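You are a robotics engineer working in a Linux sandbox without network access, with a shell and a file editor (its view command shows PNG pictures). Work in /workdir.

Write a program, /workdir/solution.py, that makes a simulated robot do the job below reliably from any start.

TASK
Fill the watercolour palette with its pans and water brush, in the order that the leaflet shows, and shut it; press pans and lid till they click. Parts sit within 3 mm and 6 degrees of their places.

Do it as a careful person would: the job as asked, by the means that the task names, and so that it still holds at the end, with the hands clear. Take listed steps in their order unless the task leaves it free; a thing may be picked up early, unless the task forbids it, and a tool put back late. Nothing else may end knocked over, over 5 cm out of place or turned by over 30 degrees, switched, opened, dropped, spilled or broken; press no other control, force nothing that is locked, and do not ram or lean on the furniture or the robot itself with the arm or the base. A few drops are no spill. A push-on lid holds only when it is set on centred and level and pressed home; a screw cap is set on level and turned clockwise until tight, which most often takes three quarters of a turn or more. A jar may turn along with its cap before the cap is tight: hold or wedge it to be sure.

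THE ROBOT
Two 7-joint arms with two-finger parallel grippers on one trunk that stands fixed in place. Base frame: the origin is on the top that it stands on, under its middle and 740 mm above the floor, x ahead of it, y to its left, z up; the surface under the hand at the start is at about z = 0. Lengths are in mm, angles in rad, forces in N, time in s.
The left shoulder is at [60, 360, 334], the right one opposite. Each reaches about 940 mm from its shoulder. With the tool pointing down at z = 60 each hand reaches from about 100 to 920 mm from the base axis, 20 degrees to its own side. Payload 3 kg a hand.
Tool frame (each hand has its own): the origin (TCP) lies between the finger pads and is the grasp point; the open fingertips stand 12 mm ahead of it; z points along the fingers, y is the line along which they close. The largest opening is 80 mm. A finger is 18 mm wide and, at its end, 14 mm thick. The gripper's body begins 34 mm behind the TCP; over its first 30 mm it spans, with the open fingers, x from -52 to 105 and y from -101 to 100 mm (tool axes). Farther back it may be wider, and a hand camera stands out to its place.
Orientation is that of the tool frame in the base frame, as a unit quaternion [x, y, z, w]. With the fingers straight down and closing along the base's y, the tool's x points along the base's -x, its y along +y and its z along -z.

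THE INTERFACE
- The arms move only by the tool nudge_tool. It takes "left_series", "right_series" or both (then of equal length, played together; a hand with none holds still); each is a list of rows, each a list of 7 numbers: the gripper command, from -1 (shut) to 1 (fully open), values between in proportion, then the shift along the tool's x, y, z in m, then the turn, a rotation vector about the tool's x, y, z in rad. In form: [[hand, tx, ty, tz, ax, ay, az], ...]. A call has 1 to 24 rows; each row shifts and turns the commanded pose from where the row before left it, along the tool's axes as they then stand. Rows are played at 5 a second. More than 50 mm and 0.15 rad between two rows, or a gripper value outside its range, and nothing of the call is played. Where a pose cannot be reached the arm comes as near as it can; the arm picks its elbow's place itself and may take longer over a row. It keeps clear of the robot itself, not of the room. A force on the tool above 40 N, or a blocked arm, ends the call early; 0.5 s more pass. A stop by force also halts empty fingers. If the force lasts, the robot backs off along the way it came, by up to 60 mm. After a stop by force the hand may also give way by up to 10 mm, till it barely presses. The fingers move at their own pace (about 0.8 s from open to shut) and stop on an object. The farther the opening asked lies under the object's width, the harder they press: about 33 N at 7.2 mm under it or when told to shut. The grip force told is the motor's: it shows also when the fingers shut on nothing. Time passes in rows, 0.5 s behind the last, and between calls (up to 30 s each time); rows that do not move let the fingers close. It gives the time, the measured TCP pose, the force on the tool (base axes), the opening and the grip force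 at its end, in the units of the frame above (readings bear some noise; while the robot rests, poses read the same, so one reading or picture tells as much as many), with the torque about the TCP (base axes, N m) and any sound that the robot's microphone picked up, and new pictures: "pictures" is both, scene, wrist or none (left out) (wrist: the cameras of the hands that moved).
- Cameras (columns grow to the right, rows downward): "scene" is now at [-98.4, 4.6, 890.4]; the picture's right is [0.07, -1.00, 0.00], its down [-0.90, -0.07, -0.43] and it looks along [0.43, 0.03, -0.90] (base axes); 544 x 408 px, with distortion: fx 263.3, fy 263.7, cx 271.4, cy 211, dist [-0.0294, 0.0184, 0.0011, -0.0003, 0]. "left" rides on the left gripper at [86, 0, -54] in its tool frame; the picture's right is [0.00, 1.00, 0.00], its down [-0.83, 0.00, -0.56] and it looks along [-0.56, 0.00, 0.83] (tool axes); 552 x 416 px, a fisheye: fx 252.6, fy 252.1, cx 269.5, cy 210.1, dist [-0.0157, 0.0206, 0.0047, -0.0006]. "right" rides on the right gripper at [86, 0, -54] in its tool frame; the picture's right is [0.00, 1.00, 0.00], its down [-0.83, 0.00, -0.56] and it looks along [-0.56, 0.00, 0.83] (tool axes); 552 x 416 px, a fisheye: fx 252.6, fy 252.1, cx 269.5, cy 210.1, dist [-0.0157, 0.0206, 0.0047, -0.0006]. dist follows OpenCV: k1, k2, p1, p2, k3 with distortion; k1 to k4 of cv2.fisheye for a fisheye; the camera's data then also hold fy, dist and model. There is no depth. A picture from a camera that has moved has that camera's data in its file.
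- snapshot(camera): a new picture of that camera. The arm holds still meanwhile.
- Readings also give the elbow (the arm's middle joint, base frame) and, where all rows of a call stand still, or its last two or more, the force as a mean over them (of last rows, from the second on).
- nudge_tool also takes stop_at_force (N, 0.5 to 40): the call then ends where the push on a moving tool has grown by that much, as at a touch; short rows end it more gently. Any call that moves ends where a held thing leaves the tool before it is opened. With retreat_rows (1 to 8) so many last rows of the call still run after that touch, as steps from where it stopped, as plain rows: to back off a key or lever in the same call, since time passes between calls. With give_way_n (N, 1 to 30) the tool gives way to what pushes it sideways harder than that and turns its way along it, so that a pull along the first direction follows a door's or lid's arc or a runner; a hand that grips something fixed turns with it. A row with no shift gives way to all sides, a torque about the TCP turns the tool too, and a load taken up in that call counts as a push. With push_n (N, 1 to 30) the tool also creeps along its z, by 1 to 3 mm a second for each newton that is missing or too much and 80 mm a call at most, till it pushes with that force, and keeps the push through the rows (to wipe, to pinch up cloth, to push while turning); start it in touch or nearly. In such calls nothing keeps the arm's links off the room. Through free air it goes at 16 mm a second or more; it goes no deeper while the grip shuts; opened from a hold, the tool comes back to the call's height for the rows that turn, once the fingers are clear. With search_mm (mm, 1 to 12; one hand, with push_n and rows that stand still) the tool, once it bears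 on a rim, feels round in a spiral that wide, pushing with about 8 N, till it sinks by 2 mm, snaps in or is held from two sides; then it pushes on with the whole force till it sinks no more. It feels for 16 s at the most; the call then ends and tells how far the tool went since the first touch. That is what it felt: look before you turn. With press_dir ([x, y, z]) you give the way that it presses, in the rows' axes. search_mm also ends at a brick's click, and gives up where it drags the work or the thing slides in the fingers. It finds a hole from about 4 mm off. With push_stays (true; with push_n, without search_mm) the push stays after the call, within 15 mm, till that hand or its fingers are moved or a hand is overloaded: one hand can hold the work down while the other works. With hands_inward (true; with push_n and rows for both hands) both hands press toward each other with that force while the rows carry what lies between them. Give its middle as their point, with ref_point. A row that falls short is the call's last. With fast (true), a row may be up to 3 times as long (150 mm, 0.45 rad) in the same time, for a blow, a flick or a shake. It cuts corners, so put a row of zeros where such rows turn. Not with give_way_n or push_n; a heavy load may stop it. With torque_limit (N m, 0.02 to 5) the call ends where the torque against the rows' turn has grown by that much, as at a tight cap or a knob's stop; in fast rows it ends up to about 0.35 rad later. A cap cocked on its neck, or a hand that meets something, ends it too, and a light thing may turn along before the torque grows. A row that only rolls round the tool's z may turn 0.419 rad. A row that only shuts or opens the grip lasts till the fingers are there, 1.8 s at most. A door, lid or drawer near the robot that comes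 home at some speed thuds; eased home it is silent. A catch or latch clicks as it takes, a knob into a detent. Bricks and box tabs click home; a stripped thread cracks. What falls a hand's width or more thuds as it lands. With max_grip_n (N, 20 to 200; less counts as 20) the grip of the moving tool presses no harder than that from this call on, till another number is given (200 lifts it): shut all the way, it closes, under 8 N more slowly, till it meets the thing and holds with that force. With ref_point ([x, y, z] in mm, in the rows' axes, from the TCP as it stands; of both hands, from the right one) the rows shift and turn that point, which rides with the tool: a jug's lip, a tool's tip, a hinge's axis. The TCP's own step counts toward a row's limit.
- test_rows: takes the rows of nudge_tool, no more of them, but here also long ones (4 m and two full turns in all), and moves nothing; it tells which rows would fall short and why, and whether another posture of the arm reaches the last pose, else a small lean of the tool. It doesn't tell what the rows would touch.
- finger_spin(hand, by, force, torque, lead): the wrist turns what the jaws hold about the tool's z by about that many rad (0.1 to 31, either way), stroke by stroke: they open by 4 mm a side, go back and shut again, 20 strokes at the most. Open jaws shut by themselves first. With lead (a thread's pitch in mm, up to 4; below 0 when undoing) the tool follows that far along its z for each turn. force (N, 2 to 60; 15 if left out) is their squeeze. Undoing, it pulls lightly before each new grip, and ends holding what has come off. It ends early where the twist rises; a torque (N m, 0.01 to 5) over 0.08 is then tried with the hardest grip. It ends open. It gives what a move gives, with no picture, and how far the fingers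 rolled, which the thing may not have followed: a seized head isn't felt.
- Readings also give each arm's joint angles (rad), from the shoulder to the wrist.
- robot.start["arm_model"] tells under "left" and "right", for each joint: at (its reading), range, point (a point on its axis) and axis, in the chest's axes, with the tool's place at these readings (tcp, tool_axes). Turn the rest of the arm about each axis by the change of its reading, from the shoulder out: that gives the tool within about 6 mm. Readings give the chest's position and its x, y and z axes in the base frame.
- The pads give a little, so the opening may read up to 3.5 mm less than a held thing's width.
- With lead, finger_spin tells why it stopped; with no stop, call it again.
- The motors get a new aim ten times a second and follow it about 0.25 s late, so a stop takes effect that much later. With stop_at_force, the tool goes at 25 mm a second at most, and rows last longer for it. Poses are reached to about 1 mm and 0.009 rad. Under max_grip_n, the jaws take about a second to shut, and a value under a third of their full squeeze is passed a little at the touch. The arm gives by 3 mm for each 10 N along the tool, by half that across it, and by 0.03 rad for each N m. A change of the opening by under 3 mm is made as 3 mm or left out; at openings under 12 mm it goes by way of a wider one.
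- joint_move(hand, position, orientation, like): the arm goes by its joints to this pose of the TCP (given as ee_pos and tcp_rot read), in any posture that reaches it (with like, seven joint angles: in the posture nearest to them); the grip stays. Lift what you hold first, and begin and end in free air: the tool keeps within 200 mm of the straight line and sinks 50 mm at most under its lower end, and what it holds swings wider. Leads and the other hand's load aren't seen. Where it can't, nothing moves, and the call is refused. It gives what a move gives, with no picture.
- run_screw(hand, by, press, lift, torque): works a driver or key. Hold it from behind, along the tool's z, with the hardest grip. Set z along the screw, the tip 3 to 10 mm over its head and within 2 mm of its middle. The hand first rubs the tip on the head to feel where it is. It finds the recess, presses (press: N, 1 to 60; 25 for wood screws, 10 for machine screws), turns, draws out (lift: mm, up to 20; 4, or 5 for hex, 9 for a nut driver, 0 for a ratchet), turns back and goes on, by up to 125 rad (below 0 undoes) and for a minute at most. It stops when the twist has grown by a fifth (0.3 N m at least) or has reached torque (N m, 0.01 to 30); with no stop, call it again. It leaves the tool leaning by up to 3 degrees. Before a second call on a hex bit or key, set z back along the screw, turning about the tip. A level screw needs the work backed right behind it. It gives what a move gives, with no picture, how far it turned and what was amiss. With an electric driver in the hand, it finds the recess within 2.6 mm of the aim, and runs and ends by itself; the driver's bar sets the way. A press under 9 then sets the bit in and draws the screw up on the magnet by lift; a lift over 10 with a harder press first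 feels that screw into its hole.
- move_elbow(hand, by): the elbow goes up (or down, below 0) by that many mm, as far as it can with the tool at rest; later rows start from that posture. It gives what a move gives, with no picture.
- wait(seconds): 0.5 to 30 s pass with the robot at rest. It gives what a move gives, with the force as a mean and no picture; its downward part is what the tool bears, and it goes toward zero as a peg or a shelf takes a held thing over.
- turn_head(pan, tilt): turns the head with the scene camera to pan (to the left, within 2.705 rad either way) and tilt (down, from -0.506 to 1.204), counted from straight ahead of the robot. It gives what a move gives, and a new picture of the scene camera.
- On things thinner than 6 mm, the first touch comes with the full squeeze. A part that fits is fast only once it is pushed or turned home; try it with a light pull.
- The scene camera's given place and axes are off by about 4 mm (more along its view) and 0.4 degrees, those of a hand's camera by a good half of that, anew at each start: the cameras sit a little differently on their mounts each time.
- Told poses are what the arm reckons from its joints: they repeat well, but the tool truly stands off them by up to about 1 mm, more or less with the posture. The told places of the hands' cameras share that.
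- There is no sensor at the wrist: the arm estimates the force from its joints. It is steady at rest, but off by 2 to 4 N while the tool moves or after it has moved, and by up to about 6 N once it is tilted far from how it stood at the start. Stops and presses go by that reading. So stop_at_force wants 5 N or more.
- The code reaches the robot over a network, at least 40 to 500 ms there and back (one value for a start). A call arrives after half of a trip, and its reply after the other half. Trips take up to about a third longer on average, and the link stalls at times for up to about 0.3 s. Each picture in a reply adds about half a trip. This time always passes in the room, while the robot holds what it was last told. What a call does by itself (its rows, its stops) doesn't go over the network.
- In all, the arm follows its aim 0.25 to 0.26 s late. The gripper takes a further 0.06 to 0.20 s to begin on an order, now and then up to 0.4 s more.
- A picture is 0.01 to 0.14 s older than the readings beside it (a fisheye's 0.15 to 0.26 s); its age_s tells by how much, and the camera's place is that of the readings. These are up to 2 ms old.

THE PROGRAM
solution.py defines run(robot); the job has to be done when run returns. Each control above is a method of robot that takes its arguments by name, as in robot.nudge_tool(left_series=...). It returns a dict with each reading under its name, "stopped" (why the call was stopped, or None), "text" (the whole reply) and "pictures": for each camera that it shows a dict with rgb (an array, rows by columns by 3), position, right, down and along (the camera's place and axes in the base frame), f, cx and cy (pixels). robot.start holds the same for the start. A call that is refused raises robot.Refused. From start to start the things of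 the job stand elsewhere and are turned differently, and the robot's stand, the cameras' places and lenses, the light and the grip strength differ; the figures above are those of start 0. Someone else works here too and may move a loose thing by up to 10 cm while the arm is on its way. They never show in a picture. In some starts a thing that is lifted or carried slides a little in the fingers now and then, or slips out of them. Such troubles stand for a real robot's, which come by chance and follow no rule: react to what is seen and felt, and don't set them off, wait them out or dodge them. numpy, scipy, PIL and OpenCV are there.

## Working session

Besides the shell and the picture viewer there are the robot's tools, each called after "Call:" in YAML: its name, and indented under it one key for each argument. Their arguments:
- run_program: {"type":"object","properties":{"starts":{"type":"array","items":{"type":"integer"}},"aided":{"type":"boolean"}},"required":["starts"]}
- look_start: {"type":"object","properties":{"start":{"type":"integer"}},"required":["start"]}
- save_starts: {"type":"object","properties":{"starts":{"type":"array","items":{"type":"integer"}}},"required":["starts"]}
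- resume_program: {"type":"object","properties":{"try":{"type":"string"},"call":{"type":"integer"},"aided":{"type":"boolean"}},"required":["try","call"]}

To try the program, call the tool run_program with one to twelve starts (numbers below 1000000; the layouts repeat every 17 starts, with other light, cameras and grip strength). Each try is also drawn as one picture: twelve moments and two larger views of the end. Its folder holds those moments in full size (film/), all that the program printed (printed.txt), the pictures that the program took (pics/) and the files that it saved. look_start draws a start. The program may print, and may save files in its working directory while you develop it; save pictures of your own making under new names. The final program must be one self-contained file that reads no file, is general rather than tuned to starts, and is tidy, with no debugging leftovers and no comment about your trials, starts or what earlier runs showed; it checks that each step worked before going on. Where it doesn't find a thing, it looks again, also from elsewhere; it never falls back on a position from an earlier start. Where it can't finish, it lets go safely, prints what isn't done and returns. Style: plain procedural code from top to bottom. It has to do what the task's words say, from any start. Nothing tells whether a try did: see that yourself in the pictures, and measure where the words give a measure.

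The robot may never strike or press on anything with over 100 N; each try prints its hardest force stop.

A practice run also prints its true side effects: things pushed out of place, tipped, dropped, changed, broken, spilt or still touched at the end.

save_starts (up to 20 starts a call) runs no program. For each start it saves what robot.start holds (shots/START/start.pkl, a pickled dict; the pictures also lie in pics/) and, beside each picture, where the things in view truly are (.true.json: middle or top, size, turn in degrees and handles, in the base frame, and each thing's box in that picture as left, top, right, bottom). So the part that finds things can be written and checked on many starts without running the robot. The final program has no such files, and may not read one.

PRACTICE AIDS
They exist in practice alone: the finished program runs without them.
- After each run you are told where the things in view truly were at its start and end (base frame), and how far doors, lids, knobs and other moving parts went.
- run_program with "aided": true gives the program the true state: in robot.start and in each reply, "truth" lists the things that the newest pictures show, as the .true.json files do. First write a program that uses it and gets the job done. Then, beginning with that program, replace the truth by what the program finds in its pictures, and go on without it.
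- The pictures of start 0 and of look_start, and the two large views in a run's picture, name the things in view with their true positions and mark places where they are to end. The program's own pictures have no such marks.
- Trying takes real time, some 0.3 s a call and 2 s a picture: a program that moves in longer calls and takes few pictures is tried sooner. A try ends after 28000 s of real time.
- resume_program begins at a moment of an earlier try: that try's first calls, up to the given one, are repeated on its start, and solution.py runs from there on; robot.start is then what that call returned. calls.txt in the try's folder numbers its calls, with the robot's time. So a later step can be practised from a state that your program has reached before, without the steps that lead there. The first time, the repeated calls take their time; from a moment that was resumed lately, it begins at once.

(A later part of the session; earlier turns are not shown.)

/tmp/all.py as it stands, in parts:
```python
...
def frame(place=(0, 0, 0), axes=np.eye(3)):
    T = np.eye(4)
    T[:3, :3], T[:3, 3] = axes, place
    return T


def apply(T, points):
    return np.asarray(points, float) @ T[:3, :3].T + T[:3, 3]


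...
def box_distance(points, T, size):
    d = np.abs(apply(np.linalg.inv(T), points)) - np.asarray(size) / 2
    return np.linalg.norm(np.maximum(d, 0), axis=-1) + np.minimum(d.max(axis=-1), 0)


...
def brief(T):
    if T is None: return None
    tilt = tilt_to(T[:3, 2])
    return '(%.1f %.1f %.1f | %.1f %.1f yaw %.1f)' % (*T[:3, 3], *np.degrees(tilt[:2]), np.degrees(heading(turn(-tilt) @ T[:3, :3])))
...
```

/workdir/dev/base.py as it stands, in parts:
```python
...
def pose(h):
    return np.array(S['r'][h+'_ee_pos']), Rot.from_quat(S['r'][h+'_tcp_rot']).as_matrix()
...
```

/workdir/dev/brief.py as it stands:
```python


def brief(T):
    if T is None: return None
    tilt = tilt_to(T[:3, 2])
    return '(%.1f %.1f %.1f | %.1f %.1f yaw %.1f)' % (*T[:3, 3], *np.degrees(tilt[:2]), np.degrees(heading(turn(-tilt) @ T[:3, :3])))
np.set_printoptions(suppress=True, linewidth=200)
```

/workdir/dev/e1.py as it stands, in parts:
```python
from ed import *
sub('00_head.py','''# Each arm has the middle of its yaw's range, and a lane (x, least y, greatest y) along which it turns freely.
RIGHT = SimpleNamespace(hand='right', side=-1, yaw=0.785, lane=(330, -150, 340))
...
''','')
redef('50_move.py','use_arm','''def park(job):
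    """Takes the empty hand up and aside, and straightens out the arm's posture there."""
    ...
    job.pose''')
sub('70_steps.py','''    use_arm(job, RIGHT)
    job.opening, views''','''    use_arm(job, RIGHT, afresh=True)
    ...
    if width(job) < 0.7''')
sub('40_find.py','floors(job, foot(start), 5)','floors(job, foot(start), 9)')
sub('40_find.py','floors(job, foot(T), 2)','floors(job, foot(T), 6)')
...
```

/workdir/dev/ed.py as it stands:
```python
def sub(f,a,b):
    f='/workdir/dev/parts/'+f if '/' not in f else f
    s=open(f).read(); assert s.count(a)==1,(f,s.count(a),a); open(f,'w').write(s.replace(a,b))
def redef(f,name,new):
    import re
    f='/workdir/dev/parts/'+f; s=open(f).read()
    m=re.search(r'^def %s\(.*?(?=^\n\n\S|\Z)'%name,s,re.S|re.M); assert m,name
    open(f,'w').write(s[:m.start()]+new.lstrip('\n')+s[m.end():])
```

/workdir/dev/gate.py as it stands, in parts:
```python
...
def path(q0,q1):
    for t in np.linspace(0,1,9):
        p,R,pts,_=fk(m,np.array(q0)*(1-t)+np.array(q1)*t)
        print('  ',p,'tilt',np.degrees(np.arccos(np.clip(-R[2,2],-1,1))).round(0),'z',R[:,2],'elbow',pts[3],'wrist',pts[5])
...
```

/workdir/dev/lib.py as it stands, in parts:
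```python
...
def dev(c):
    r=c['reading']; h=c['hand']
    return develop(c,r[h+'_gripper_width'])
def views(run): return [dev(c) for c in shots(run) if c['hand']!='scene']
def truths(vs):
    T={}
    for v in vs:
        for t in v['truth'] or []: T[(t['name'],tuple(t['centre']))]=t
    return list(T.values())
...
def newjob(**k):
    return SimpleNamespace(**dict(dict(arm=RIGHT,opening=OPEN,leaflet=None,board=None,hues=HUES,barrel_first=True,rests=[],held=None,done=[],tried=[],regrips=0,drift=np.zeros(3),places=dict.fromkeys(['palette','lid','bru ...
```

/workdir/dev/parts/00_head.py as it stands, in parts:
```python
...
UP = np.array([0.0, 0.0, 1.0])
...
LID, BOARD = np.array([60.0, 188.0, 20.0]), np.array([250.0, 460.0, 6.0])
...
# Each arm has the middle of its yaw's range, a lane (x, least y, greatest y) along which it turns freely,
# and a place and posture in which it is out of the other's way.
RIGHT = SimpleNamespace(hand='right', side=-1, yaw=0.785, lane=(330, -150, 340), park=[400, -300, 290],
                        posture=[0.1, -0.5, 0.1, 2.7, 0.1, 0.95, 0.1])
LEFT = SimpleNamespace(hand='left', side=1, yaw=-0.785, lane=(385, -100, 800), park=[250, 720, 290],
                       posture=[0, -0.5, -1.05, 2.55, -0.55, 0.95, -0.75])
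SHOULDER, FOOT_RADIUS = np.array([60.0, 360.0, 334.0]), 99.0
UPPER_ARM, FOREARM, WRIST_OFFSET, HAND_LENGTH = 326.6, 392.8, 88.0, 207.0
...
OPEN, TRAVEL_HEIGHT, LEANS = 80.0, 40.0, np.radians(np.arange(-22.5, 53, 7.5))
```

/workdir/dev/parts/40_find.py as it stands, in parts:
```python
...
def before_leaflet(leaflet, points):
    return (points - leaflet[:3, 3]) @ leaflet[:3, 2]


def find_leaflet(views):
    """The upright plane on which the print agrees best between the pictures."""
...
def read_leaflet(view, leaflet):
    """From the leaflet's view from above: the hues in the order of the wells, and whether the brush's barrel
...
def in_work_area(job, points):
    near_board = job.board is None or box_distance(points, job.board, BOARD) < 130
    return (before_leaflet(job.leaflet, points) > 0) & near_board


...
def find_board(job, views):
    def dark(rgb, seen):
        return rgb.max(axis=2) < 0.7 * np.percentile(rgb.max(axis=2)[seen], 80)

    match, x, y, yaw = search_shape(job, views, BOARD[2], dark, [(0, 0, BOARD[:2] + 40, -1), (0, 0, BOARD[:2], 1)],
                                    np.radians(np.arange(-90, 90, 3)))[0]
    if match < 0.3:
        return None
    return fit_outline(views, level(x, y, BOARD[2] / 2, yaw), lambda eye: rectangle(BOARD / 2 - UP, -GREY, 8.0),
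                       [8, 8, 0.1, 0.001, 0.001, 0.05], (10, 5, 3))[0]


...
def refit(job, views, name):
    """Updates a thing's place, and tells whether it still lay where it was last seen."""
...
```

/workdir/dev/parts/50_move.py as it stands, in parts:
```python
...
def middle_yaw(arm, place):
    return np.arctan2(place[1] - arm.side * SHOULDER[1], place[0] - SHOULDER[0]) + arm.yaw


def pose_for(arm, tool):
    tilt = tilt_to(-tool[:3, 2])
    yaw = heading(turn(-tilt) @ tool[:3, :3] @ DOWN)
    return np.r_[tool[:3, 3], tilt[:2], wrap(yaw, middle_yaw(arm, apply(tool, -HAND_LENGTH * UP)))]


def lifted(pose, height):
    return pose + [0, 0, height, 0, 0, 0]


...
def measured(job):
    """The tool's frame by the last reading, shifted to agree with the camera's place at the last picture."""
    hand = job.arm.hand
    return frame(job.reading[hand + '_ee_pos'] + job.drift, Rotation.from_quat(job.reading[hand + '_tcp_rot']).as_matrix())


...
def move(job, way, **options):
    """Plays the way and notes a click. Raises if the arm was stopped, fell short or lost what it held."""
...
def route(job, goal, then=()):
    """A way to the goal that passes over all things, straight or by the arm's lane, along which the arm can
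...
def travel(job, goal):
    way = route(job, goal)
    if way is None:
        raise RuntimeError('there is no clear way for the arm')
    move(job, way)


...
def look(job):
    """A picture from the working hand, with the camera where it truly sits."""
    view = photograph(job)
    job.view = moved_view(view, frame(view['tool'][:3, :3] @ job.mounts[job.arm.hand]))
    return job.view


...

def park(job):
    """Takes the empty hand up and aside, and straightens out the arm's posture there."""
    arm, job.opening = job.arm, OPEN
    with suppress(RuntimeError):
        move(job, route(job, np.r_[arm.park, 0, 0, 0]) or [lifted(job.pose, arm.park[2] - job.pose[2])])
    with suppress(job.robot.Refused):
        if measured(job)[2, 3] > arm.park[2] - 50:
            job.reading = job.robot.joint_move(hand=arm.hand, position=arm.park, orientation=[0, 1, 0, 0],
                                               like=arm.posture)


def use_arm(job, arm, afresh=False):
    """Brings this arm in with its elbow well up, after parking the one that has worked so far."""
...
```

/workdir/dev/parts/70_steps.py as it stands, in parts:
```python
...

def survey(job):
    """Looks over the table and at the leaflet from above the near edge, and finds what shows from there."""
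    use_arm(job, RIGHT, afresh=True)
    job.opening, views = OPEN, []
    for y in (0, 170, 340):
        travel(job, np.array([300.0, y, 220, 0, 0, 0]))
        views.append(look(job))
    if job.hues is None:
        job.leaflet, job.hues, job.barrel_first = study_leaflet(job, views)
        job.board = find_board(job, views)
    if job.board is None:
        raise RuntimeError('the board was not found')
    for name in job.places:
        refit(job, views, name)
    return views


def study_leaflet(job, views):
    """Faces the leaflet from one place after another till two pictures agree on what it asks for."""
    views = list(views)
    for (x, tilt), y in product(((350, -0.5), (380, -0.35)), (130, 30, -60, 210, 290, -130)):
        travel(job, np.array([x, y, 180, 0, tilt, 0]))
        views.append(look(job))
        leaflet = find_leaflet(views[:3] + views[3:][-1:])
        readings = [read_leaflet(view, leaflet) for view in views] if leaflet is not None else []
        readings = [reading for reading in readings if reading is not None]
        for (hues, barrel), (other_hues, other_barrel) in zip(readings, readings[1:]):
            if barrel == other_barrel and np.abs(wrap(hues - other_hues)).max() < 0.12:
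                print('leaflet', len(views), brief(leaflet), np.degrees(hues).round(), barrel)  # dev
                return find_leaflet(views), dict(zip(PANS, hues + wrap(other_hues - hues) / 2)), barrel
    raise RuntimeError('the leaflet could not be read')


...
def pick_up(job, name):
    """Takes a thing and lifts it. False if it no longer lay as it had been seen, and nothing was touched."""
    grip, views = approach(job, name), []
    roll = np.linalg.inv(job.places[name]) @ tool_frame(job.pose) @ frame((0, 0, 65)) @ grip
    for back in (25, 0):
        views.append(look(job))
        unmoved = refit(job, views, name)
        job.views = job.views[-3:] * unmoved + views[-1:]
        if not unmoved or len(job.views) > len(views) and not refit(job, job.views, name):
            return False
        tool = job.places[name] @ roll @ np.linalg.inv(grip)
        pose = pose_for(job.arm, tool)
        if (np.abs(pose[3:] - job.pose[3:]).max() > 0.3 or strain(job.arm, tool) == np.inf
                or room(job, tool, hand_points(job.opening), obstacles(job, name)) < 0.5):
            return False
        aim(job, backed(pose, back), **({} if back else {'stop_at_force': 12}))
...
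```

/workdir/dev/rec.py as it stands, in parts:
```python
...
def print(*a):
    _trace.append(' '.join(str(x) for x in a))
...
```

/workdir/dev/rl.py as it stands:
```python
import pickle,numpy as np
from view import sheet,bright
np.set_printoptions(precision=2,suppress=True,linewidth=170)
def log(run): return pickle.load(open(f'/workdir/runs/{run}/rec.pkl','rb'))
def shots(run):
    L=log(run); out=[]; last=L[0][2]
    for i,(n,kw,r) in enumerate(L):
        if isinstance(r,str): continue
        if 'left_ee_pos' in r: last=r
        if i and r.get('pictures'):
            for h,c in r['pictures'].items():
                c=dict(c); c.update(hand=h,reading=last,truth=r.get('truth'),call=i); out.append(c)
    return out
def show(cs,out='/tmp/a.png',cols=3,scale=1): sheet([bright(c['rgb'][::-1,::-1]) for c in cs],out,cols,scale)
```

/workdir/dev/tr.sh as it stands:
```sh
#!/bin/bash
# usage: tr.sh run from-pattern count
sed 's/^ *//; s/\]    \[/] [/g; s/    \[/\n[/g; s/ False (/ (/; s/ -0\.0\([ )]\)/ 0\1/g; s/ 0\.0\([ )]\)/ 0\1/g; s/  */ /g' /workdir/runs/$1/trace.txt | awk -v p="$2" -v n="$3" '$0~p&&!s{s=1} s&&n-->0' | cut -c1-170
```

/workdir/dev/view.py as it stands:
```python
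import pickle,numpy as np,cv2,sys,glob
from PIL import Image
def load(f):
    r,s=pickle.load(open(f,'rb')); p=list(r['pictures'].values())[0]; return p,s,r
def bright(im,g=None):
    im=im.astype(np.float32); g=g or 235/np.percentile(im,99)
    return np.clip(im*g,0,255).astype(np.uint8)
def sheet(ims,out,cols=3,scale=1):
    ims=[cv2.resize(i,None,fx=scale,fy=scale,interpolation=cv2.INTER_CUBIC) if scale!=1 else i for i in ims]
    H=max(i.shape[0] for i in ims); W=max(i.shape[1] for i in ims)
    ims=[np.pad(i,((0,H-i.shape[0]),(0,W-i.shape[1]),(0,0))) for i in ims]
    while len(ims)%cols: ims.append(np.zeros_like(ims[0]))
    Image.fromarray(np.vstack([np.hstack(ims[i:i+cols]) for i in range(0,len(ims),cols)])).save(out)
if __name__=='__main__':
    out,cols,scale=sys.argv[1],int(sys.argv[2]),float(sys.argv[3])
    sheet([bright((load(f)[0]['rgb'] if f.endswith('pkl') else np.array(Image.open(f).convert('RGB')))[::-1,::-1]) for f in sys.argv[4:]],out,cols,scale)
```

```bash
cd /workdir/dev; python3 - <<'E'
from rl import *
import glob,os
L=log('017_start14'); print(L[20][2]['stopped'], L[20][2]['right_elbow'],L[21][2]['right_elbow'], L[21][2]['right_joint angles'])
for d in sorted(glob.glob('/workdir/runs/01[3-7]_*')):
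    if not os.path.exists(d+'/rec.pkl'): continue
    L=log(os.path.basename(d))
    E={h:np.array([r[h+'_elbow'] for n,kw,r in L if not isinstance(r,str) and 'left_elbow' in r]) for h in ('left','right')}
    print(os.path.basename(d),'R miny',E['right'][E['right'][:,1].argmin()],'L maxy',E['left'][E['left'][:,1].argmax()],'maxx',E['left'][:,0].max(),E['right'][:,0].max())
E
ls ../start0/pics ../shots | head -30; cat ../start0/pics/000_scene.json
```

```text
stopped in row 10 (right hand): the arm was blocked (forearm on something outside); the commanded pose is now the measured one [32.0, -445.0, 648.0] [31.1, -445.0, 647.9] [0.897, -0.499, -0.379, 2.794, -0.403, 0.745, 0.82]
013_start0 R miny [  64.9 -330.   658.8] L maxy [-82.  407.2 625.1] maxx -12.9 217.0
013_start3 R miny [  43.  -543.8  604. ] L maxy [ 69.  640.9 501.1] maxx 270.1 250.1
014_start1 R miny [  47.  -551.9  598. ] L maxy [156.  639.2 474. ] maxx 270.0 254.1
014_start2 R miny [ 156.9 -388.8  645.1] L maxy [-81.  408.1 624.9] maxx 41.8 340.1
014_start4 R miny [  85.9 -607.2  545.9] L maxy [235.  475.1 584.1] maxx 285.1 359.0
014_start5 R miny [ -12.9 -421.3  647. ] L maxy [ 82.  604.1 550. ] maxx 295.1 315.9
014_start6 R miny [  54.2 -561.1  591.1] L maxy [ 46.  676.9 413. ] maxx 349.0 338.9
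014_start7 R miny [  33.1 -525.   615. ] L maxy [206.3 551.1 556. ] maxx 231.8 280.8
016_start0 R miny [ -20.1 -400.   648.1] L maxy [-89.9 412.9 619. ] maxx 111.0 248.0
016_start5 R miny [ -35.  -353.1  647.2] L maxy [220.1 484.9 590.1] maxx 316.1 305.0
017_start10 R miny [ -48.9 -361.   641.9] L maxy [-88.1 408.  621. ] maxx 135.8 267.3
017_start11 R miny [ -49. -360.  642.] L maxy [-89.9 410.1 620.1] maxx 116.0 267.0
017_start14 R miny [  32. -445.  648.] L maxy [-106.1  422.   609.1] maxx 207.8 208.9
017_start5 R miny [  88.  -341.9  658.9] L maxy [-88.8 408.2 620.8] maxx -10.9 221.0
../shots:
0
1
10
11
12
13
14
15
16
2
3
4
5
6
7
8
9

../start0/pics:
000_left.json
000_left.png
000_right.json
000_right.png
000_scene.json
000_scene.png
{"position": [-98.4, 4.6, 890.4], "right": [0.0749, -0.9972, 0.0], "down": [-0.9006, -0.0676, -0.4294], "along": [0.4281, 0.0322, -0.9031], "f": 263.3, "cx": 271.4, "cy": 211.0, "fy": 263.7, "dist": [-0.0294, 0.0184, 0.0011, -0.0003, 0], "model": "radial", "age_s": 0.023}
```

View /workdir/start0/pics/000_scene.png

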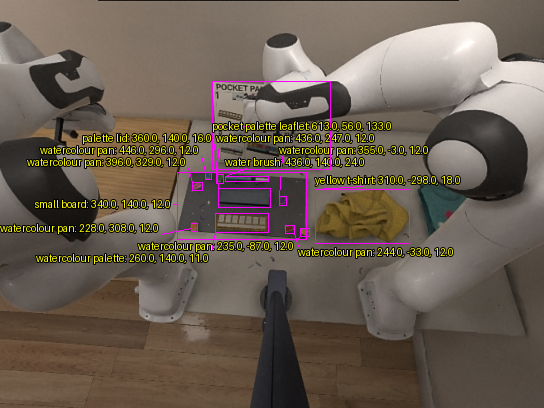

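```bash
cd /workdir/dev; cat > t15.py <<'E'
from lib import *
import glob,os,sys
for d in sorted(glob.glob('/workdir/runs/'+sys.argv[1])):
    if not os.path.exists(d+'/rec.pkl'): continue
    L=log(os.path.basename(d)); last=None; k=0
    for i,(n,kw,r) in enumerate(L):
        if isinstance(r,str) or 'right_elbow' not in r: continue
        e=np.array(r['right_elbow'])
        if e[1]<-float(sys.argv[2]) and (last is None or np.linalg.norm(e-last)>40) and k<7:
            T=frame(r['right_ee_pos'],Rotation.from_quat(r['right_tcp_rot']).as_matrix()); p=pose_for(RIGHT,T)
            print(os.path.basename(d),i,p[:3].round(),p[3:].round(2),'rel yaw %.2f'%(p[5]-middle_yaw(RIGHT,apply(T,-HAND_LENGTH*UP))),e.round(),np.round(r['right_joint angles'],2).tolist()); last=e; k+=1
E
python3 t15.py '01[3-7]_*' 405; python3 - <<'E'
import pickle
s=pickle.load(open('/workdir/shots/14/start.pkl','rb')); print(s['arm_model']['right'])
E
```

```text
013_start3 240 [ 400. -251.  280.] [-0.01  0.   -0.  ] rel yaw -1.10 [  43. -544.  604.] [1.15, -0.75, -0.82, 2.7, -0.6, 1.09, 0.79]
014_start1 50 [ 398. -250.  280.] [ 0. -0. -0.] rel yaw -1.10 [  -4. -449.  642.] [0.67, -0.57, -0.36, 2.74, -0.23, 0.96, 0.5]
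014_start1 128 [ 400. -250.  279.] [-0.  0. -0.] rel yaw -1.10 [  38. -534.  609.] [1.11, -0.72, -0.78, 2.7, -0.56, 1.07, 0.77]
014_start4 45 [300.  -0. 221.] [0.   0.   0.01] rel yaw -1.76 [ 338. -477.  459.] [-0.67, 1.22, 1.77, 2.48, -1.2, 1.41, 1.81]
014_start4 203 [ 400. -250.  281.] [-0.  0.  0.] rel yaw -1.09 [  86. -607.  546.] [-1.75, 0.98, 2.13, 2.67, -0.82, 1.28, 0.97]
014_start4 273 [ 401. -250.  281.] [-0. -0.  0.] rel yaw -1.09 [  64. -577.  578.] [-1.86, 0.86, 2.22, 2.68, -0.72, 1.18, 0.88]
014_start5 41 [ 401. -251.  280.] [ 0.  0. -0.] rel yaw -1.09 [ -12. -420.  647.] [0.51, -0.54, -0.21, 2.73, -0.13, 0.94, 0.41]
014_start6 389 [ 317. -110.  128.] [0.   0.   2.36] rel yaw 0.80 [ 209. -465.  605.] [-1.08, 0.56, 1.65, 2.78, -1.0, 0.68, -0.89]
014_start6 392 [ 400. -251.  279.] [0.   0.01 0.  ] rel yaw -1.09 [  40. -539.  607.] [-2.02, 0.74, 2.34, 2.7, -0.57, 1.08, 0.77]
014_start7 50 [ 400. -250.  280.] [0.01 0.   0.  ] rel yaw -1.09 [ -15. -415.  647.] [0.48, -0.54, -0.17, 2.73, -0.1, 0.94, 0.39]
014_start7 137 [ 401. -250.  280.] [ 0. -0. -0.] rel yaw -1.10 [  33. -525.  615.] [1.07, -0.7, -0.74, 2.71, -0.53, 1.05, 0.74]
014_start7 289 [ 400. -250.  279.] [ 0. -0.  0.] rel yaw -1.09 [   2. -459.  640.] [0.74, -0.58, -0.43, 2.73, -0.28, 0.96, 0.53]
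017_start14 20 [ 383. -171.  250.] [-0.02 -0.14  0.02] rel yaw -1.35 [  32. -445.  648.] [0.91, -0.5, -0.38, 2.79, -0.4, 0.74, 0.83]
{'at': [0.66829, 0.38066, 0.07069, 1.74603, -0.03089, 1.01613, 0.74997], 'range': [[-2.86234, 2.86234], [-1.72788, 1.72788], [-2.86234, 2.86234], [0.10472, 3.03687], [-2.86234, 2.86234], [-0.57596, 3.12414], [-3.64774, 2.07694]], 'point': [[60.0, -360.0, 0.0], [60.0, -360.0, 0.0], [152.2, -287.2, 293.4], [208.5, -235.3, 262.8], [480.8, 15.0, 130.7], [480.8, 15.0, 130.7], [545.2, 75.0, 23.6]], 'axis': [[0.0, 0.0, 1.0], [-0.6196, 0.7849, 0.0], [0.2916, 0.2302, 0.9284], [-0.6696, 0.7423, 0.0263], [0.6218, 0.5795, -0.5267], [-0.6818, 0.7316, 0.0], [-0.0001, 0.0, -1.0]], 'slides': [False, False, False, False, False, False, False], 'tcp': [545.2, 74.9, -76.4], 'tool_axes': [[-1.0, -0.0002, 0.0001], [-0.0002, 1.0, 0.0], [-0.0001, 0.0, -1.0]]}
```

```bash
cd /workdir/dev; python3 - <<'E'
from ed import *
sub('70_steps.py',"job.views = job.views[-3:] * unmoved + views[-1:]","job.views = (job.views[-3:] if unmoved else []) + views[-1:]")
sub('40_find.py','''    near_board = job.board is None or box_distance(points, job.board, BOARD) < 130
    return (before_leaflet(job.leaflet, points) > 0) & near_board''','''    return job.board is None or (box_distance(points, job.board, BOARD) < 130) & (before_leaflet(job.leaflet, points) > 0)''')
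E
cat > t16.py <<'E'
from lib import *
import glob,os,sys
seen=set()
for d in sorted(glob.glob('/workdir/runs/0*'),reverse=True):
    run=os.path.basename(d); s=run.split('start')[1]
    if not os.path.exists(d+'/rec.pkl') or s in seen: continue
    cs=[c for c in shots(run) if c['hand']=='right'][:14]
    vs=[dev(c) for c in cs]
    sv=[v for v in vs if abs(v['tool'][2,3]-220)<3 and abs(v['tool'][0,3]-300)<3][:3]
    lv=[v for v in vs if abs(v['tool'][2,3]-180)<3 and v['tool'][0,2]>0.3]
    if len(sv)<3: continue
    seen.add(s)
    tr={t['name']:t for t in truths(vs)}
    b=find_board(newjob(),sv); lf=tr['pocket palette leaflet']['centre']
    leaf=find_leaflet(sv+lv) if lv else None
    print(run,'board',tr['small board']['centre'][:2],brief(b),'leaf',lf[:2],[(round(v['tool'][1,3]-lf[1]),int(read_leaflet(v,leaf) is not None)) for v in sv+lv] if leaf is not None else None)
E
python3 t16.py
```

```text
017_start5 board [340.0, 390.0] (334.8 390.8 2.8 | 0.0 0.1 yaw 0.2) leaf [600.0, 311.0] [(-311, 0), (-141, 0), (29, 0), (-181, 1), (-280, 0), (-371, 0), (-100, 1)]
017_start14 board [340.0, 390.0] (337.9 388.0 2.9 | -0.0 0.1 yaw -0.0) leaf [621.0, 417.0] [(-416, 0), (-246, 0), (-77, 1), (-286, 1)]
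017_start11 board [340.0, 390.0] (339.5 386.2 3.2 | 0.1 -0.1 yaw -0.1) leaf [619.0, 364.0] [(-364, 0), (-195, 0), (-25, 0), (-235, 1), (-335, 0), (-424, 0), (-154, 1)]
017_start10 board [340.0, 390.0] (343.8 392.3 2.7 | -0.0 0.1 yaw 0.1) leaf [614.0, 348.0] [(-347, 0), (-178, 0), (-8, 0), (-217, 0), (-317, 0), (-407, 0), (-137, 1)]
016_start0 board [340.0, 140.0] (337.7 140.0 2.7 | 0.0 0.1 yaw 0.2) leaf [613.0, 56.0] [(-56, 0), (114, 0), (283, 0), (74, 1), (-26, 1)]
014_start7 board [340.0, 290.0] (336.3 287.8 2.8 | 0.1 0.1 yaw 0.0) leaf [612.0, 232.0] [(-232, 0), (-61, 0), (108, 0), (-102, 1), (-202, 1)]
014_start6 board [340.0, 190.0] (339.1 189.8 2.7 | -0.0 0.1 yaw -0.2) leaf [610.0, 152.0] [(-152, 0), (18, 0), (188, 0), (-22, 1), (-122, 1), (-212, 1)]
014_start4 board [340.0, 190.0] (338.3 191.4 3.1 | 0.1 -0.0 yaw -0.1) leaf [612.0, 109.0] [(-109, 0), (61, 0), (231, 0), (20, 1), (-80, 1)]
014_start2 board [340.0, 190.0] (338.9 190.6 2.9 | 0.1 0.1 yaw 0.2) leaf [612.0, 202.0] [(-201, 0), (-31, 0), (138, 0), (-71, 1), (-171, 1)]
014_start1 board [340.0, 240.0] (338.3 237.5 2.8 | -0.0 0.1 yaw -0.2) leaf [613.0, 212.0] [(-212, 0), (-42, 0), (127, 0), (-82, 1), (-182, 1)]
013_start3 board [340.0, 190.0] (340.8 188.8 2.8 | 0.0 0.1 yaw -0.0) leaf [619.0, 188.0] [(-188, 0), (-18, 0), (152, 0), (-58, 1), (-158, 1)]
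009_start16 board [340.0, 290.0] (339.9 292.0 2.8 | 0.1 0.1 yaw 0.1) leaf [602.0, 276.0] None
009_start13 board [290.0, 140.0] (288.9 137.0 2.7 | 0.0 0.1 yaw -0.1) leaf [558.0, 104.0] None
```

```bash
cd /workdir/dev; cat > e2.py <<'E'
from ed import *
sub('00_head.py','''# and a place and posture in which it is out of the other's way.
RIGHT = SimpleNamespace(hand='right', side=-1, yaw=0.785, lane=(330, -150, 340), park=[400, -300, 290],
                        posture=[0.1, -0.5, 0.1, 2.7, 0.1, 0.95, 0.1])
LEFT = SimpleNamespace(hand='left', side=1, yaw=-0.785, lane=(385, -100, 800), park=[250, 720, 290],
                       posture=[0, -0.5, -1.05, 2.55, -0.55, 0.95, -0.75])''','''# and a posture in which it is parked.
RIGHT = SimpleNamespace(hand='right', side=-1, yaw=0.785, lane=(330, -150, 340), posture=[0.7, 0, 0, 1.9, 0, 1.2, 0.7])
LEFT = SimpleNamespace(hand='left', side=1, yaw=-0.785, lane=(385, -100, 800),
                       posture=[0, -0.5, -1.05, 2.55, -0.55, 0.95, -0.75])''')
redef('50_move.py','park','''def park(job):
    """Takes the empty hand up and aside, and straightens out the arm's posture there. The right hand stays
    near the board: drawn in towards its shoulder, it would swing its elbow out to the wall."""
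    arm, job.opening = job.arm, OPEN
    place = [250, 720, 290] if arm is LEFT else [430, job.board[1, 3] - 320, 430]
    with suppress(RuntimeError):
        move(job, route(job, np.r_[place, 0, 0, 0]) or [lifted(job.pose, place[2] - job.pose[2])])
    with suppress(job.robot.Refused):
        if measured(job)[2, 3] > place[2] - 50:
            job.reading = job.robot.joint_move(hand=arm.hand, position=place, orientation=[0, 1, 0, 0], like=arm.posture)
''')
redef('70_steps.py','survey','''def survey(job):
    """Looks over the table and at the leaflet from above the near edge, and finds what shows from there."""
    use_arm(job, RIGHT, afresh=True)
    views = []
    for y in (0, 170, 340):
        if job.board is None or y > job.board[1, 3] - 300:
            travel(job, np.array([300.0, y, 220, 0, 0, 0]))
            views.append(look(job))
    if job.board is None:
        job.board = find_board(job, views)
    if job.hues is None:
        job.leaflet, job.hues, job.barrel_first = study_leaflet(job, views)
    for name in job.places:
        refit(job, views, name)
    return views
''')
sub('70_steps.py','''    for (x, tilt), y in product(((350, -0.5), (380, -0.35)), (130, 30, -60, 210, 290, -130)):
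        travel(job, np.array([x, y, 180, 0, tilt, 0]))
''','''    for (x, tilt), y in product(((350, -0.5), (380, -0.35)), (-120, -180, -70, -150, -10, -240)):
        way = route(job, np.array([x, job.board[1, 3] + y, 180, 0, tilt, 0]))
        if way is None:
            continue
        move(job, way)
''')
sub('40_find.py','''    if match < 0.3:
        return None
''','''    if match < 0.3:
        raise RuntimeError('the board was not found')
''')
E
python3 e2.py; ./build.sh
```

```text
1453 ../solution.py
```

Call:
run_program:
  starts: [5,10,11,14]
  aided: true

```text
start 5: the program ran to its end; ended at 810 s after 1814 calls; force stops 0; side effects: none; picture: runs/018_start5/film.png
truly, at the start (base frame, mm): water brush middle [436.0, 390.0, 24.0], turned -180.0 degrees; watercolour pan middle [206.0, 193.0, 10.0], turned 67.0 degrees; watercolour pan middle [203.0, 552.0, 9.0], turned 22.0 degrees; watercolour pan middle [287.0, 213.0, 12.0], turned 153.0 degrees; watercolour pan middle [449.0, 511.0, 12.0], turned 148.0 degrees; watercolour pan middle [439.0, 212.0, 12.0], turned 83.0 degrees; watercolour pan middle [462.0, 572.0, 12.0], turned -15.0 degrees; watercolour pan middle [415.0, 562.0, 12.0], turned -131.0 degrees; palette lid middle [360.0, 390.0, 16.0], turned -90.0 degrees; small board middle [340.0, 390.0, 12.0], turned -90.0 degrees; watercolour palette middle [260.0, 390.0, 11.0], turned -90.0 degrees; pocket palette leaflet middle [600.0, 311.0, 133.0], turned -93.0 degrees; yellow t-shirt middle [310.0, -48.0, 18.0], its own corners (two of the hem, then the upper outer ends) [[355.0, 16.0, 1.0], [324.0, 77.0, 2.0], [250.0, 6.0, 44.0], [391.0, 22.0, 16.0]], the middle of its top edge [319.0, -133.0, 34.0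], 29% lying open
truly, at the end (base frame, mm): water brush middle [436.0, 391.0, 24.0], turned 180.0 degrees; watercolour pan middle [269.0, 467.0, 18.0], turned -89.0 degrees; watercolour pan middle [269.0, 442.0, 18.0], turned 90.0 degrees; watercolour pan middle [269.0, 417.0, 18.0], turned -90.0 degrees; watercolour pan middle [269.0, 392.0, 18.0], turned 90.0 degrees; watercolour pan middle [269.0, 367.0, 18.0], turned 90.0 degrees; watercolour pan middle [269.0, 342.0, 18.0], turned -90.0 degrees; palette lid middle [360.0, 391.0, 16.0], turned -90.0 degrees; watercolour palette middle [261.0, 392.0, 11.0], turned -90.0 degrees; small board middle [340.0, 391.0, 12.0], turned -90.0 degrees; pocket palette leaflet middle [600.0, 311.0, 133.0], turned -93.0 degrees; yellow t-shirt middle [310.0, -48.0, 18.0], its own corners (two of the hem, then the upper outer ends) [[355.0, 16.0, 1.0], [324.0, 77.0, 2.0], [250.0, 6.0, 44.0], [391.0, 22.0, 16.0]], the middle of its top edge [319.0, -133.0, 34.0], 29% lying open
pan 6: it slipped out of the fingers; looking again
pan 6: it slipped out of the fingers; looking again
Stopped: pan 6 could not be brought home
Not done: pan 6, pan 7, brush, lid

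start 10: the program ran to its end; ended at 700 s after 524 calls; force stops 0; side effects: none; picture: runs/018_start10/film.png
truly, at the start (base frame, mm): water brush middle [436.0, 390.0, 24.0], turned -180.0 degrees; watercolour pan middle [439.0, 190.0, 12.0], turned 55.0 degrees; watercolour pan middle [472.0, 400.0, 10.0], turned 4.0 degrees; watercolour pan middle [455.0, 275.0, 12.0], turned -80.0 degrees; watercolour pan middle [476.0, 513.0, 9.0], turned 101.0 degrees; watercolour pan middle [203.0, 523.0, 9.0], turned -162.0 degrees; watercolour pan middle [223.0, 576.0, 12.0], turned -29.0 degrees; watercolour pan middle [442.0, 589.0, 12.0], turned 29.0 degrees; palette lid middle [360.0, 390.0, 16.0], turned -90.0 degrees; small board middle [340.0, 390.0, 12.0], turned -90.0 degrees; watercolour palette middle [260.0, 390.0, 11.0], turned -90.0 degrees; pocket palette leaflet middle [614.0, 348.0, 133.0], turned -88.0 degrees; yellow t-shirt middle [310.0, -48.0, 18.0], its own corners (two of the hem, then the upper outer ends) [[355.0, 16.0, 1.0], [324.0, 77.0, 2.0], [250.0, 6.0, 44.0], [391.0, 22.0, 16.0]], the middle of its top edge [319.0, -133.0, 34.0], 29% lying open
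truly, at the end (base frame, mm): water brush middle [245.0, 392.0, 18.0], turned -180.0 degrees; watercolour pan middle [269.0, 468.0, 18.0], turned -90.0 degrees; watercolour pan middle [269.0, 443.0, 18.0], turned -90.0 degrees; watercolour pan middle [269.0, 418.0, 18.0], turned 90.0 degrees; watercolour pan middle [269.0, 393.0, 18.0], turned 90.0 degrees; watercolour pan middle [269.0, 368.0, 18.0], turned 90.0 degrees; watercolour pan middle [269.0, 343.0, 18.0], turned -90.0 degrees; watercolour pan middle [269.0, 318.0, 18.0], turned -90.0 degrees; palette lid middle [261.0, 393.0, 19.0], turned -90.0 degrees; watercolour palette middle [261.0, 393.0, 11.0], turned -90.0 degrees; small board middle [340.0, 391.0, 12.0], turned -90.0 degrees; pocket palette leaflet middle [614.0, 348.0, 133.0], turned -88.0 degrees; yellow t-shirt middle [310.0, -48.0, 18.0], its own corners (two of the hem, then the upper outer ends) [[355.0, 16.0, 1.0], [324.0, 77.0, 2.0], [250.0, 6.0, 44.0], [391.0, 22.0, 16.0]], the middle of its top edge [319.0, -133.0, 34.0], 29% lying open
lid: the arm fell short; looking again
The palette is filled and shut.

start 11: the program ran to its end; ended at 763 s after 569 calls; force stops 0; side effects: none; picture: runs/018_start11/film.png
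truly, at the start (base frame, mm): water brush middle [436.0, 390.0, 24.0], turned -180.0 degrees; watercolour pan middle [219.0, 176.0, 12.0], turned -105.0 degrees; watercolour pan middle [475.0, 415.0, 10.0], turned -161.0 degrees; watercolour pan middle [441.0, 198.0, 12.0], turned -82.0 degrees; watercolour pan middle [363.0, 578.0, 12.0], turned 36.0 degrees; watercolour pan middle [390.0, 268.0, 12.0], turned -101.0 degrees; watercolour pan middle [220.0, 597.0, 12.0], turned 52.0 degrees; watercolour pan middle [307.0, 590.0, 12.0], turned -46.0 degrees; palette lid middle [360.0, 390.0, 16.0], turned -90.0 degrees; pocket palette leaflet middle [619.0, 364.0, 133.0], turned -92.0 degrees; small board middle [340.0, 390.0, 12.0], turned -90.0 degrees; watercolour palette middle [260.0, 390.0, 11.0], turned -90.0 degrees; yellow t-shirt middle [310.0, -48.0, 18.0], its own corners (two of the hem, then the upper outer ends) [[355.0, 16.0, 1.0], [324.0, 76.0, 2.0], [250.0, 6.0, 44.0], [391.0, 22.0, 16.0]], the middle of its top edge [318.0, -133.0, 34.0], 29% lying open
truly, at the end (base frame, mm): water brush middle [244.0, 394.0, 18.0], turned 180.0 degrees; watercolour pan middle [269.0, 469.0, 18.0], turned 90.0 degrees; watercolour pan middle [269.0, 444.0, 18.0], turned 90.0 degrees; watercolour pan middle [269.0, 419.0, 18.0], turned 90.0 degrees; watercolour pan middle [269.0, 394.0, 18.0], turned -90.0 degrees; watercolour pan middle [269.0, 369.0, 18.0], turned -90.0 degrees; watercolour pan middle [269.0, 344.0, 18.0], turned -90.0 degrees; watercolour pan middle [269.0, 319.0, 18.0], turned -90.0 degrees; palette lid middle [261.0, 394.0, 19.0], turned -90.0 degrees; watercolour palette middle [261.0, 394.0, 11.0], turned -90.0 degrees; small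 board middle [340.0, 391.0, 12.0], turned -90.0 degrees; pocket palette leaflet middle [619.0, 364.0, 133.0], turned -92.0 degrees; yellow t-shirt middle [310.0, -48.0, 18.0], its own corners (two of the hem, then the upper outer ends) [[355.0, 16.0, 1.0], [324.0, 76.0, 2.0], [250.0, 6.0, 44.0], [391.0, 22.0, 16.0]], the middle of its top edge [318.0, -133.0, 34.0], 29% lying open
pan 7: the arm fell short; looking again
The palette is filled and shut.

start 14: the program ran to its end; ended at 444 s after 457 calls; force stops 0; side effects: none; picture: runs/018_start14/film.png
truly, at the start (base frame, mm): water brush middle [436.0, 390.0, 24.0], turned -180.0 degrees; watercolour pan middle [400.0, 219.0, 12.0], turned 107.0 degrees; watercolour pan middle [325.0, 528.0, 12.0], turned -175.0 degrees; watercolour pan middle [397.0, 553.0, 12.0], turned -61.0 degrees; watercolour pan middle [227.0, 592.0, 12.0], turned 21.0 degrees; watercolour pan middle [310.0, 172.0, 12.0], turned 25.0 degrees; watercolour pan middle [253.0, 257.0, 12.0], turned -42.0 degrees; watercolour pan middle [477.0, 376.0, 9.0], turned -61.0 degrees; palette lid middle [360.0, 390.0, 16.0], turned -90.0 degrees; small board middle [340.0, 390.0, 12.0], turned -90.0 degrees; watercolour palette middle [260.0, 390.0, 11.0], turned -90.0 degrees; pocket palette leaflet middle [621.0, 417.0, 133.0], turned -88.0 degrees; yellow t-shirt middle [310.0, -48.0, 18.0], its own corners (two of the hem, then the upper outer ends) [[355.0, 16.0, 1.0], [324.0, 77.0, 2.0], [250.0, 6.0, 44.0], [391.0, 22.0, 16.0]], the middle of its top edge [319.0, -133.0, 34.0], 29% lying open
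truly, at the end (base frame, mm): water brush middle [246.0, 390.0, 18.0], turned -180.0 degrees; watercolour pan middle [269.0, 466.0, 18.0], turned -91.0 degrees; watercolour pan middle [269.0, 441.0, 18.0], turned -90.0 degrees; watercolour pan middle [269.0, 416.0, 18.0], turned 90.0 degrees; watercolour pan middle [270.0, 391.0, 18.0], turned -90.0 degrees; watercolour pan middle [270.0, 366.0, 18.0], turned 90.0 degrees; watercolour pan middle [270.0, 341.0, 18.0], turned -90.0 degrees; watercolour pan middle [270.0, 316.0, 18.0], turned 90.0 degrees; palette lid middle [262.0, 391.0, 19.0], turned -90.0 degrees; watercolour palette middle [262.0, 391.0, 11.0], turned -90.0 degrees; small board middle [340.0, 391.0, 12.0], turned -90.0 degrees; pocket palette leaflet middle [621.0, 417.0, 133.0], turned -88.0 degrees; yellow t-shirt middle [310.0, -48.0, 18.0], its own corners (two of the hem, then the upper outer ends) [[355.0, 16.0, 1.0], [324.0, 77.0, 2.0], [250.0, 6.0, 44.0], [391.0, 22.0, 16.0]], the middle of its top edge [319.0, -133.0, 34.0], 29% lying open
The palette is filled and shut.
```

```bash
cd /workdir/dev; ./tr.sh 018_start5 'DONE pan 5' 75 | grep -v '^press'; grep -c . ../runs/018_start5/trace.txt; grep 'looking again' ../runs/018_start5/trace.txt | uniq -c
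```

```text
DONE pan 5 309.9
plan pan 6 left 4.87 [457.23 573.64 20.03 0. 0. -0.22] 45 None
[pic 57 call 304] refit pan 6 1.0 (461.1 574.3 12.0 | 0 0.0 yaw 74.5)
[pic 58 call 306] refit pan 6 0.97 (461.5 574.8 12.1 | 0 0.0 yaw 74.4)
held pan 6 29.2 True (-0.0 0.4 7.8 | -179.7 0 yaw -90.0)
down pan 6 [357.43 232.1 20.84 0. -0. -1.57] [pic 59 call 316] refit pan 6 1.0 (356.6 233.2 12.0 | 0 0 yaw -0.8)
plan pan 6 right 2.27 [356.62 235.19 24.03 -0.13 0. 1.56] 45 [267.81 343.21 30.29 -0.13 -0. 1.57] [pic 60 call 324] refit pan 6 1.0 (357.0 231.4 12.0 | 0 0 yaw -0.7)
[pic 61 call 326] refit pan 6 0.87 (357.2 232.2 12.1 | 0 0 yaw 0.5)
held pan 6 29.2 True (-0.0 1.6 11.7 | 172.8 0 yaw 90.0)
[pic 62 call 330] grip pan 6 1.0 40 (-0.0 -0.6 0 | -0.1 0 yaw 0)
pan 6: it slipped out of the fingers; looking again
[pic 63 call 340] [pic 64 call 343] refit palette 0.59 (257.9 392.1 10.4 | 0.2 0 yaw 0.1)
refit lid 0.8 (357.9 391.6 14.4 | 0.7 -2.8 yaw 0.3)
refit brush 0.74 (433.7 392.2 23.7 | 0.2 0 yaw 0.6)
refit pan 6 0 True (314.7 283.0 11.8 | 0 0 yaw -177.8)
refit pan 7 0.7 (411.1 563.3 12.0 | 0 0 yaw 136.9)
plan pan 6 right 5.07 [314.66 282.96 19.85 0. -0. 3.18] 34 None
[pic 65 call 375] refit pan 6 0.97 (317.0 283.3 12.0 | 0 0 yaw -179.3)
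[pic 66 call 377] refit pan 6 0.9 (317.1 282.9 11.9 | 0 0 yaw -178.8)
held pan 6 18.1 (-0.1 0 7.7 | -176.9 31.8 yaw 159.6)
down pan 6 [257.51 231.27 20.72 0. -0. 3.14] [pic 67 call 387] refit pan 6 0.95 (257.2 230.0 12.0 | 0 0 yaw -179.8)
plan pan 6 right 6.07 [257.2 230.03 19.96 0. -0. 1.57] 45 None
[pic 68 call 445] refit pan 6 0.99 (256.9 229.9 12.0 | 0 0 yaw -179.1)
[pic 69 call 447] refit pan 6 0.86 (257.1 231.6 12.0 | 0 -0.0 yaw -179.0)
held pan 6 29.2 True (-0.0 0.1 7.5 | 179.9 0 yaw -90.0)
down pan 6 [257.44 231.17 20.51 0. -0. 1.57] [pic 70 call 457] refit pan 6 0.99 (256.7 228.3 12.0 | 0 -0.0 yaw -179.6)
plan pan 6 right 7.07 [256.66 228.27 19.96 -0. -0. 1.58] 45 None
[pic 71 call 515] refit pan 6 1.0 (256.7 230.7 12.0 | 0 0 yaw -179.3)
[pic 72 call 517] refit pan 6 0.86 (256.3 232.1 12.1 | 0 0.0 yaw -179.0)
held pan 6 29.2 True (-0.0 0 6.9 | -180.0 0 yaw -90.0)
down pan 6 [257.44 231.27 19.91 0. -0. 1.57] [pic 73 call 527] refit pan 6 1.0 (257.6 229.6 12.0 | 0 -0.0 yaw 179.5)
plan pan 6 right 8.07 [257.58 229.58 19.96 -0. -0. 1.56] 45 None
[pic 74 call 585] refit pan 6 1.0 (257.4 229.8 12.0 | 0 0 yaw -179.6)
[pic 75 call 587] refit pan 6 0.86 (257.4 231.6 12.0 | 0 0.0 yaw -179.0)
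held pan 6 29.2 True (-0.0 0.1 7.3 | -179.8 0 yaw -90.0)
down pan 6 [257.44 231.15 20.36 0. -0. 1.57] [pic 76 call 597] refit pan 6 0.97 (257.8 227.0 11.9 | 0 -0.0 yaw -179.9)
plan pan 6 right 9.07 [257.84 226.97 19.95 -0. -0. 1.57] 45 None
[pic 77 call 655] refit pan 6 1.0 (257.8 229.0 12.0 | 0 0 yaw -178.6)
[pic 78 call 657] refit pan 6 0.85 (257.8 229.9 12.0 | 0 0 yaw -179.0)
held pan 6 29.2 True (-0.0 0.2 7.9 | -179.9 0 yaw -90.0)
down pan 6 [257.44 231.02 20.95 0. -0. 1.57] [pic 79 call 667] refit pan 6 0.98 (258.8 229.2 12.0 | 0 0 yaw 179.4)
plan pan 6 right 10.07 [258.75 229.23 19.96 -0. 0. 1.56] 45 None
[pic 80 call 725] refit pan 6 0.99 (258.1 230.2 12.0 | 0 0 yaw -179.2)
[pic 81 call 727] refit pan 6 0.85 (258.3 232.3 12.0 | 0 -0.0 yaw -179.2)
held pan 6 29.2 True (0.0 0.4 7.3 | 179.6 0 yaw -90.0)
down pan 6 [257.44 230.95 20.38 0. -0. 1.57] [pic 82 call 737] refit pan 6 0.98 (258.0 227.7 12.0 | 0 0 yaw 179.7)
plan pan 6 right 11.07 [257.98 227.72 19.96 -0. 0. 1.57] 45 None
[pic 83 call 795] refit pan 6 1.0 (257.9 228.3 12.0 | 0 0 yaw 179.4)
[pic 84 call 797] refit pan 6 0.85 (257.9 229.8 12.0 | 0 -0.0 yaw 179.3)
held pan 6 29.2 True (0.0 0.1 8.6 | 179.9 0 yaw -90.0)
down pan 6 [257.44 231.2 21.66 0. -0. 1.57] [pic 85 call 807] refit pan 6 1.0 (256.5 229.0 11.9 | 0 -0.0 yaw -179.9)
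plan pan 6 right 12.07 [256.46 229.05 19.94 -0. -0. 1.57] 45 None
[pic 86 call 865] refit pan 6 1.0 (255.8 230.9 12.0 | 0 0 yaw -179.8)
[pic 87 call 867] refit pan 6 0.81 (256.7 233.3 12.0 | 0 -0.0 yaw -179.2)
held pan 6 29.2 True (0.0 0.4 7.0 | 179.9 0 yaw -90.0)
down pan 6 [257.44 230.84 20.05 0. -0. 1.57] [pic 88 call 877] refit pan 6 0.97 (258.3 226.6 11.9 | 0 0 yaw -180.0)
plan pan 6 right 13.07 [258.33 226.61 19.95 -0. 0. 1.57] 45 None
[pic 89 call 935] refit pan 6 1.0 (258.7 229.1 12.0 | 0 -0.0 yaw 179.8)
[pic 90 call 937] refit pan 6 0.78 (258.8 231.8 12.0 | 0 0.0 yaw -179.2)
held pan 6 29.2 True (0.0 0 6.5 | -179.6 0 yaw -90.0)
down pan 6 [257.44 231.22 19.57 0. -0. 1.57] [pic 91 call 947] refit pan 6 0.25 True (257.1 227.1 11.9 | 0 0 yaw 0.2)
plan pan 6 right 14.07 [257.11 227.06 19.94 -0. 0. 1.57] 45 None
[pic 92 call 1005] refit pan 6 1.0 (258.1 228.3 12.0 | 0 -0.0 yaw -0.5)
[pic 93 call 1007] refit pan 6 0.86 (258.0 230.2 12.0 | 0 0 yaw 0.8)
held pan 6 29.2 True (0.0 0.2 7.4 | 179.9 0 yaw 90.0)
down pan 6 [257.44 231.46 20.47 0. -0. 1.57] [pic 94 call 1017] refit pan 6 0.95 (257.6 227.9 11.9 | 0 -0.0 yaw -0.8)
plan pan 6 right 15.07 [257.55 227.9 19.95 -0. -0. 1.56] 45 None
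[pic 95 call 1075] refit pan 6 0.99 (258.4 229.5 12.0 | 0 0 yaw 0.1)
[pic 96 call 1077] refit pan 6 0.62 (258.3 233.4 12.0 | 0 0.0 yaw -0.1)
held pan 6 29.2 True (0.0 -0.7 7.6 | 179.7 0 yaw 90.0)
down pan 6 [257.44 230.56 20.6 0. -0. 1.57] [pic 97 call 1087] refit pan 6 0.26 True (258.2 225.4 11.9 | 0 0 yaw -0.8)
plan pan 6 right 16.07 [258.16 225.37 19.94 -0. 0. 1.56] 45 None
[pic 98 call 1145] refit pan 6 0.99 (257.9 227.4 12.0 | 0 -0.0 yaw 0.4)
[pic 99 call 1147] refit pan 6 0.83 (258.6 229.2 12.0 | 0 0 yaw -0.1)
held pan 6 29.2 True (-0.0 0.3 7.1 | 180.0 0 yaw 90.0)
283
      2 pan 6: it slipped out of the fingers; looking again
```

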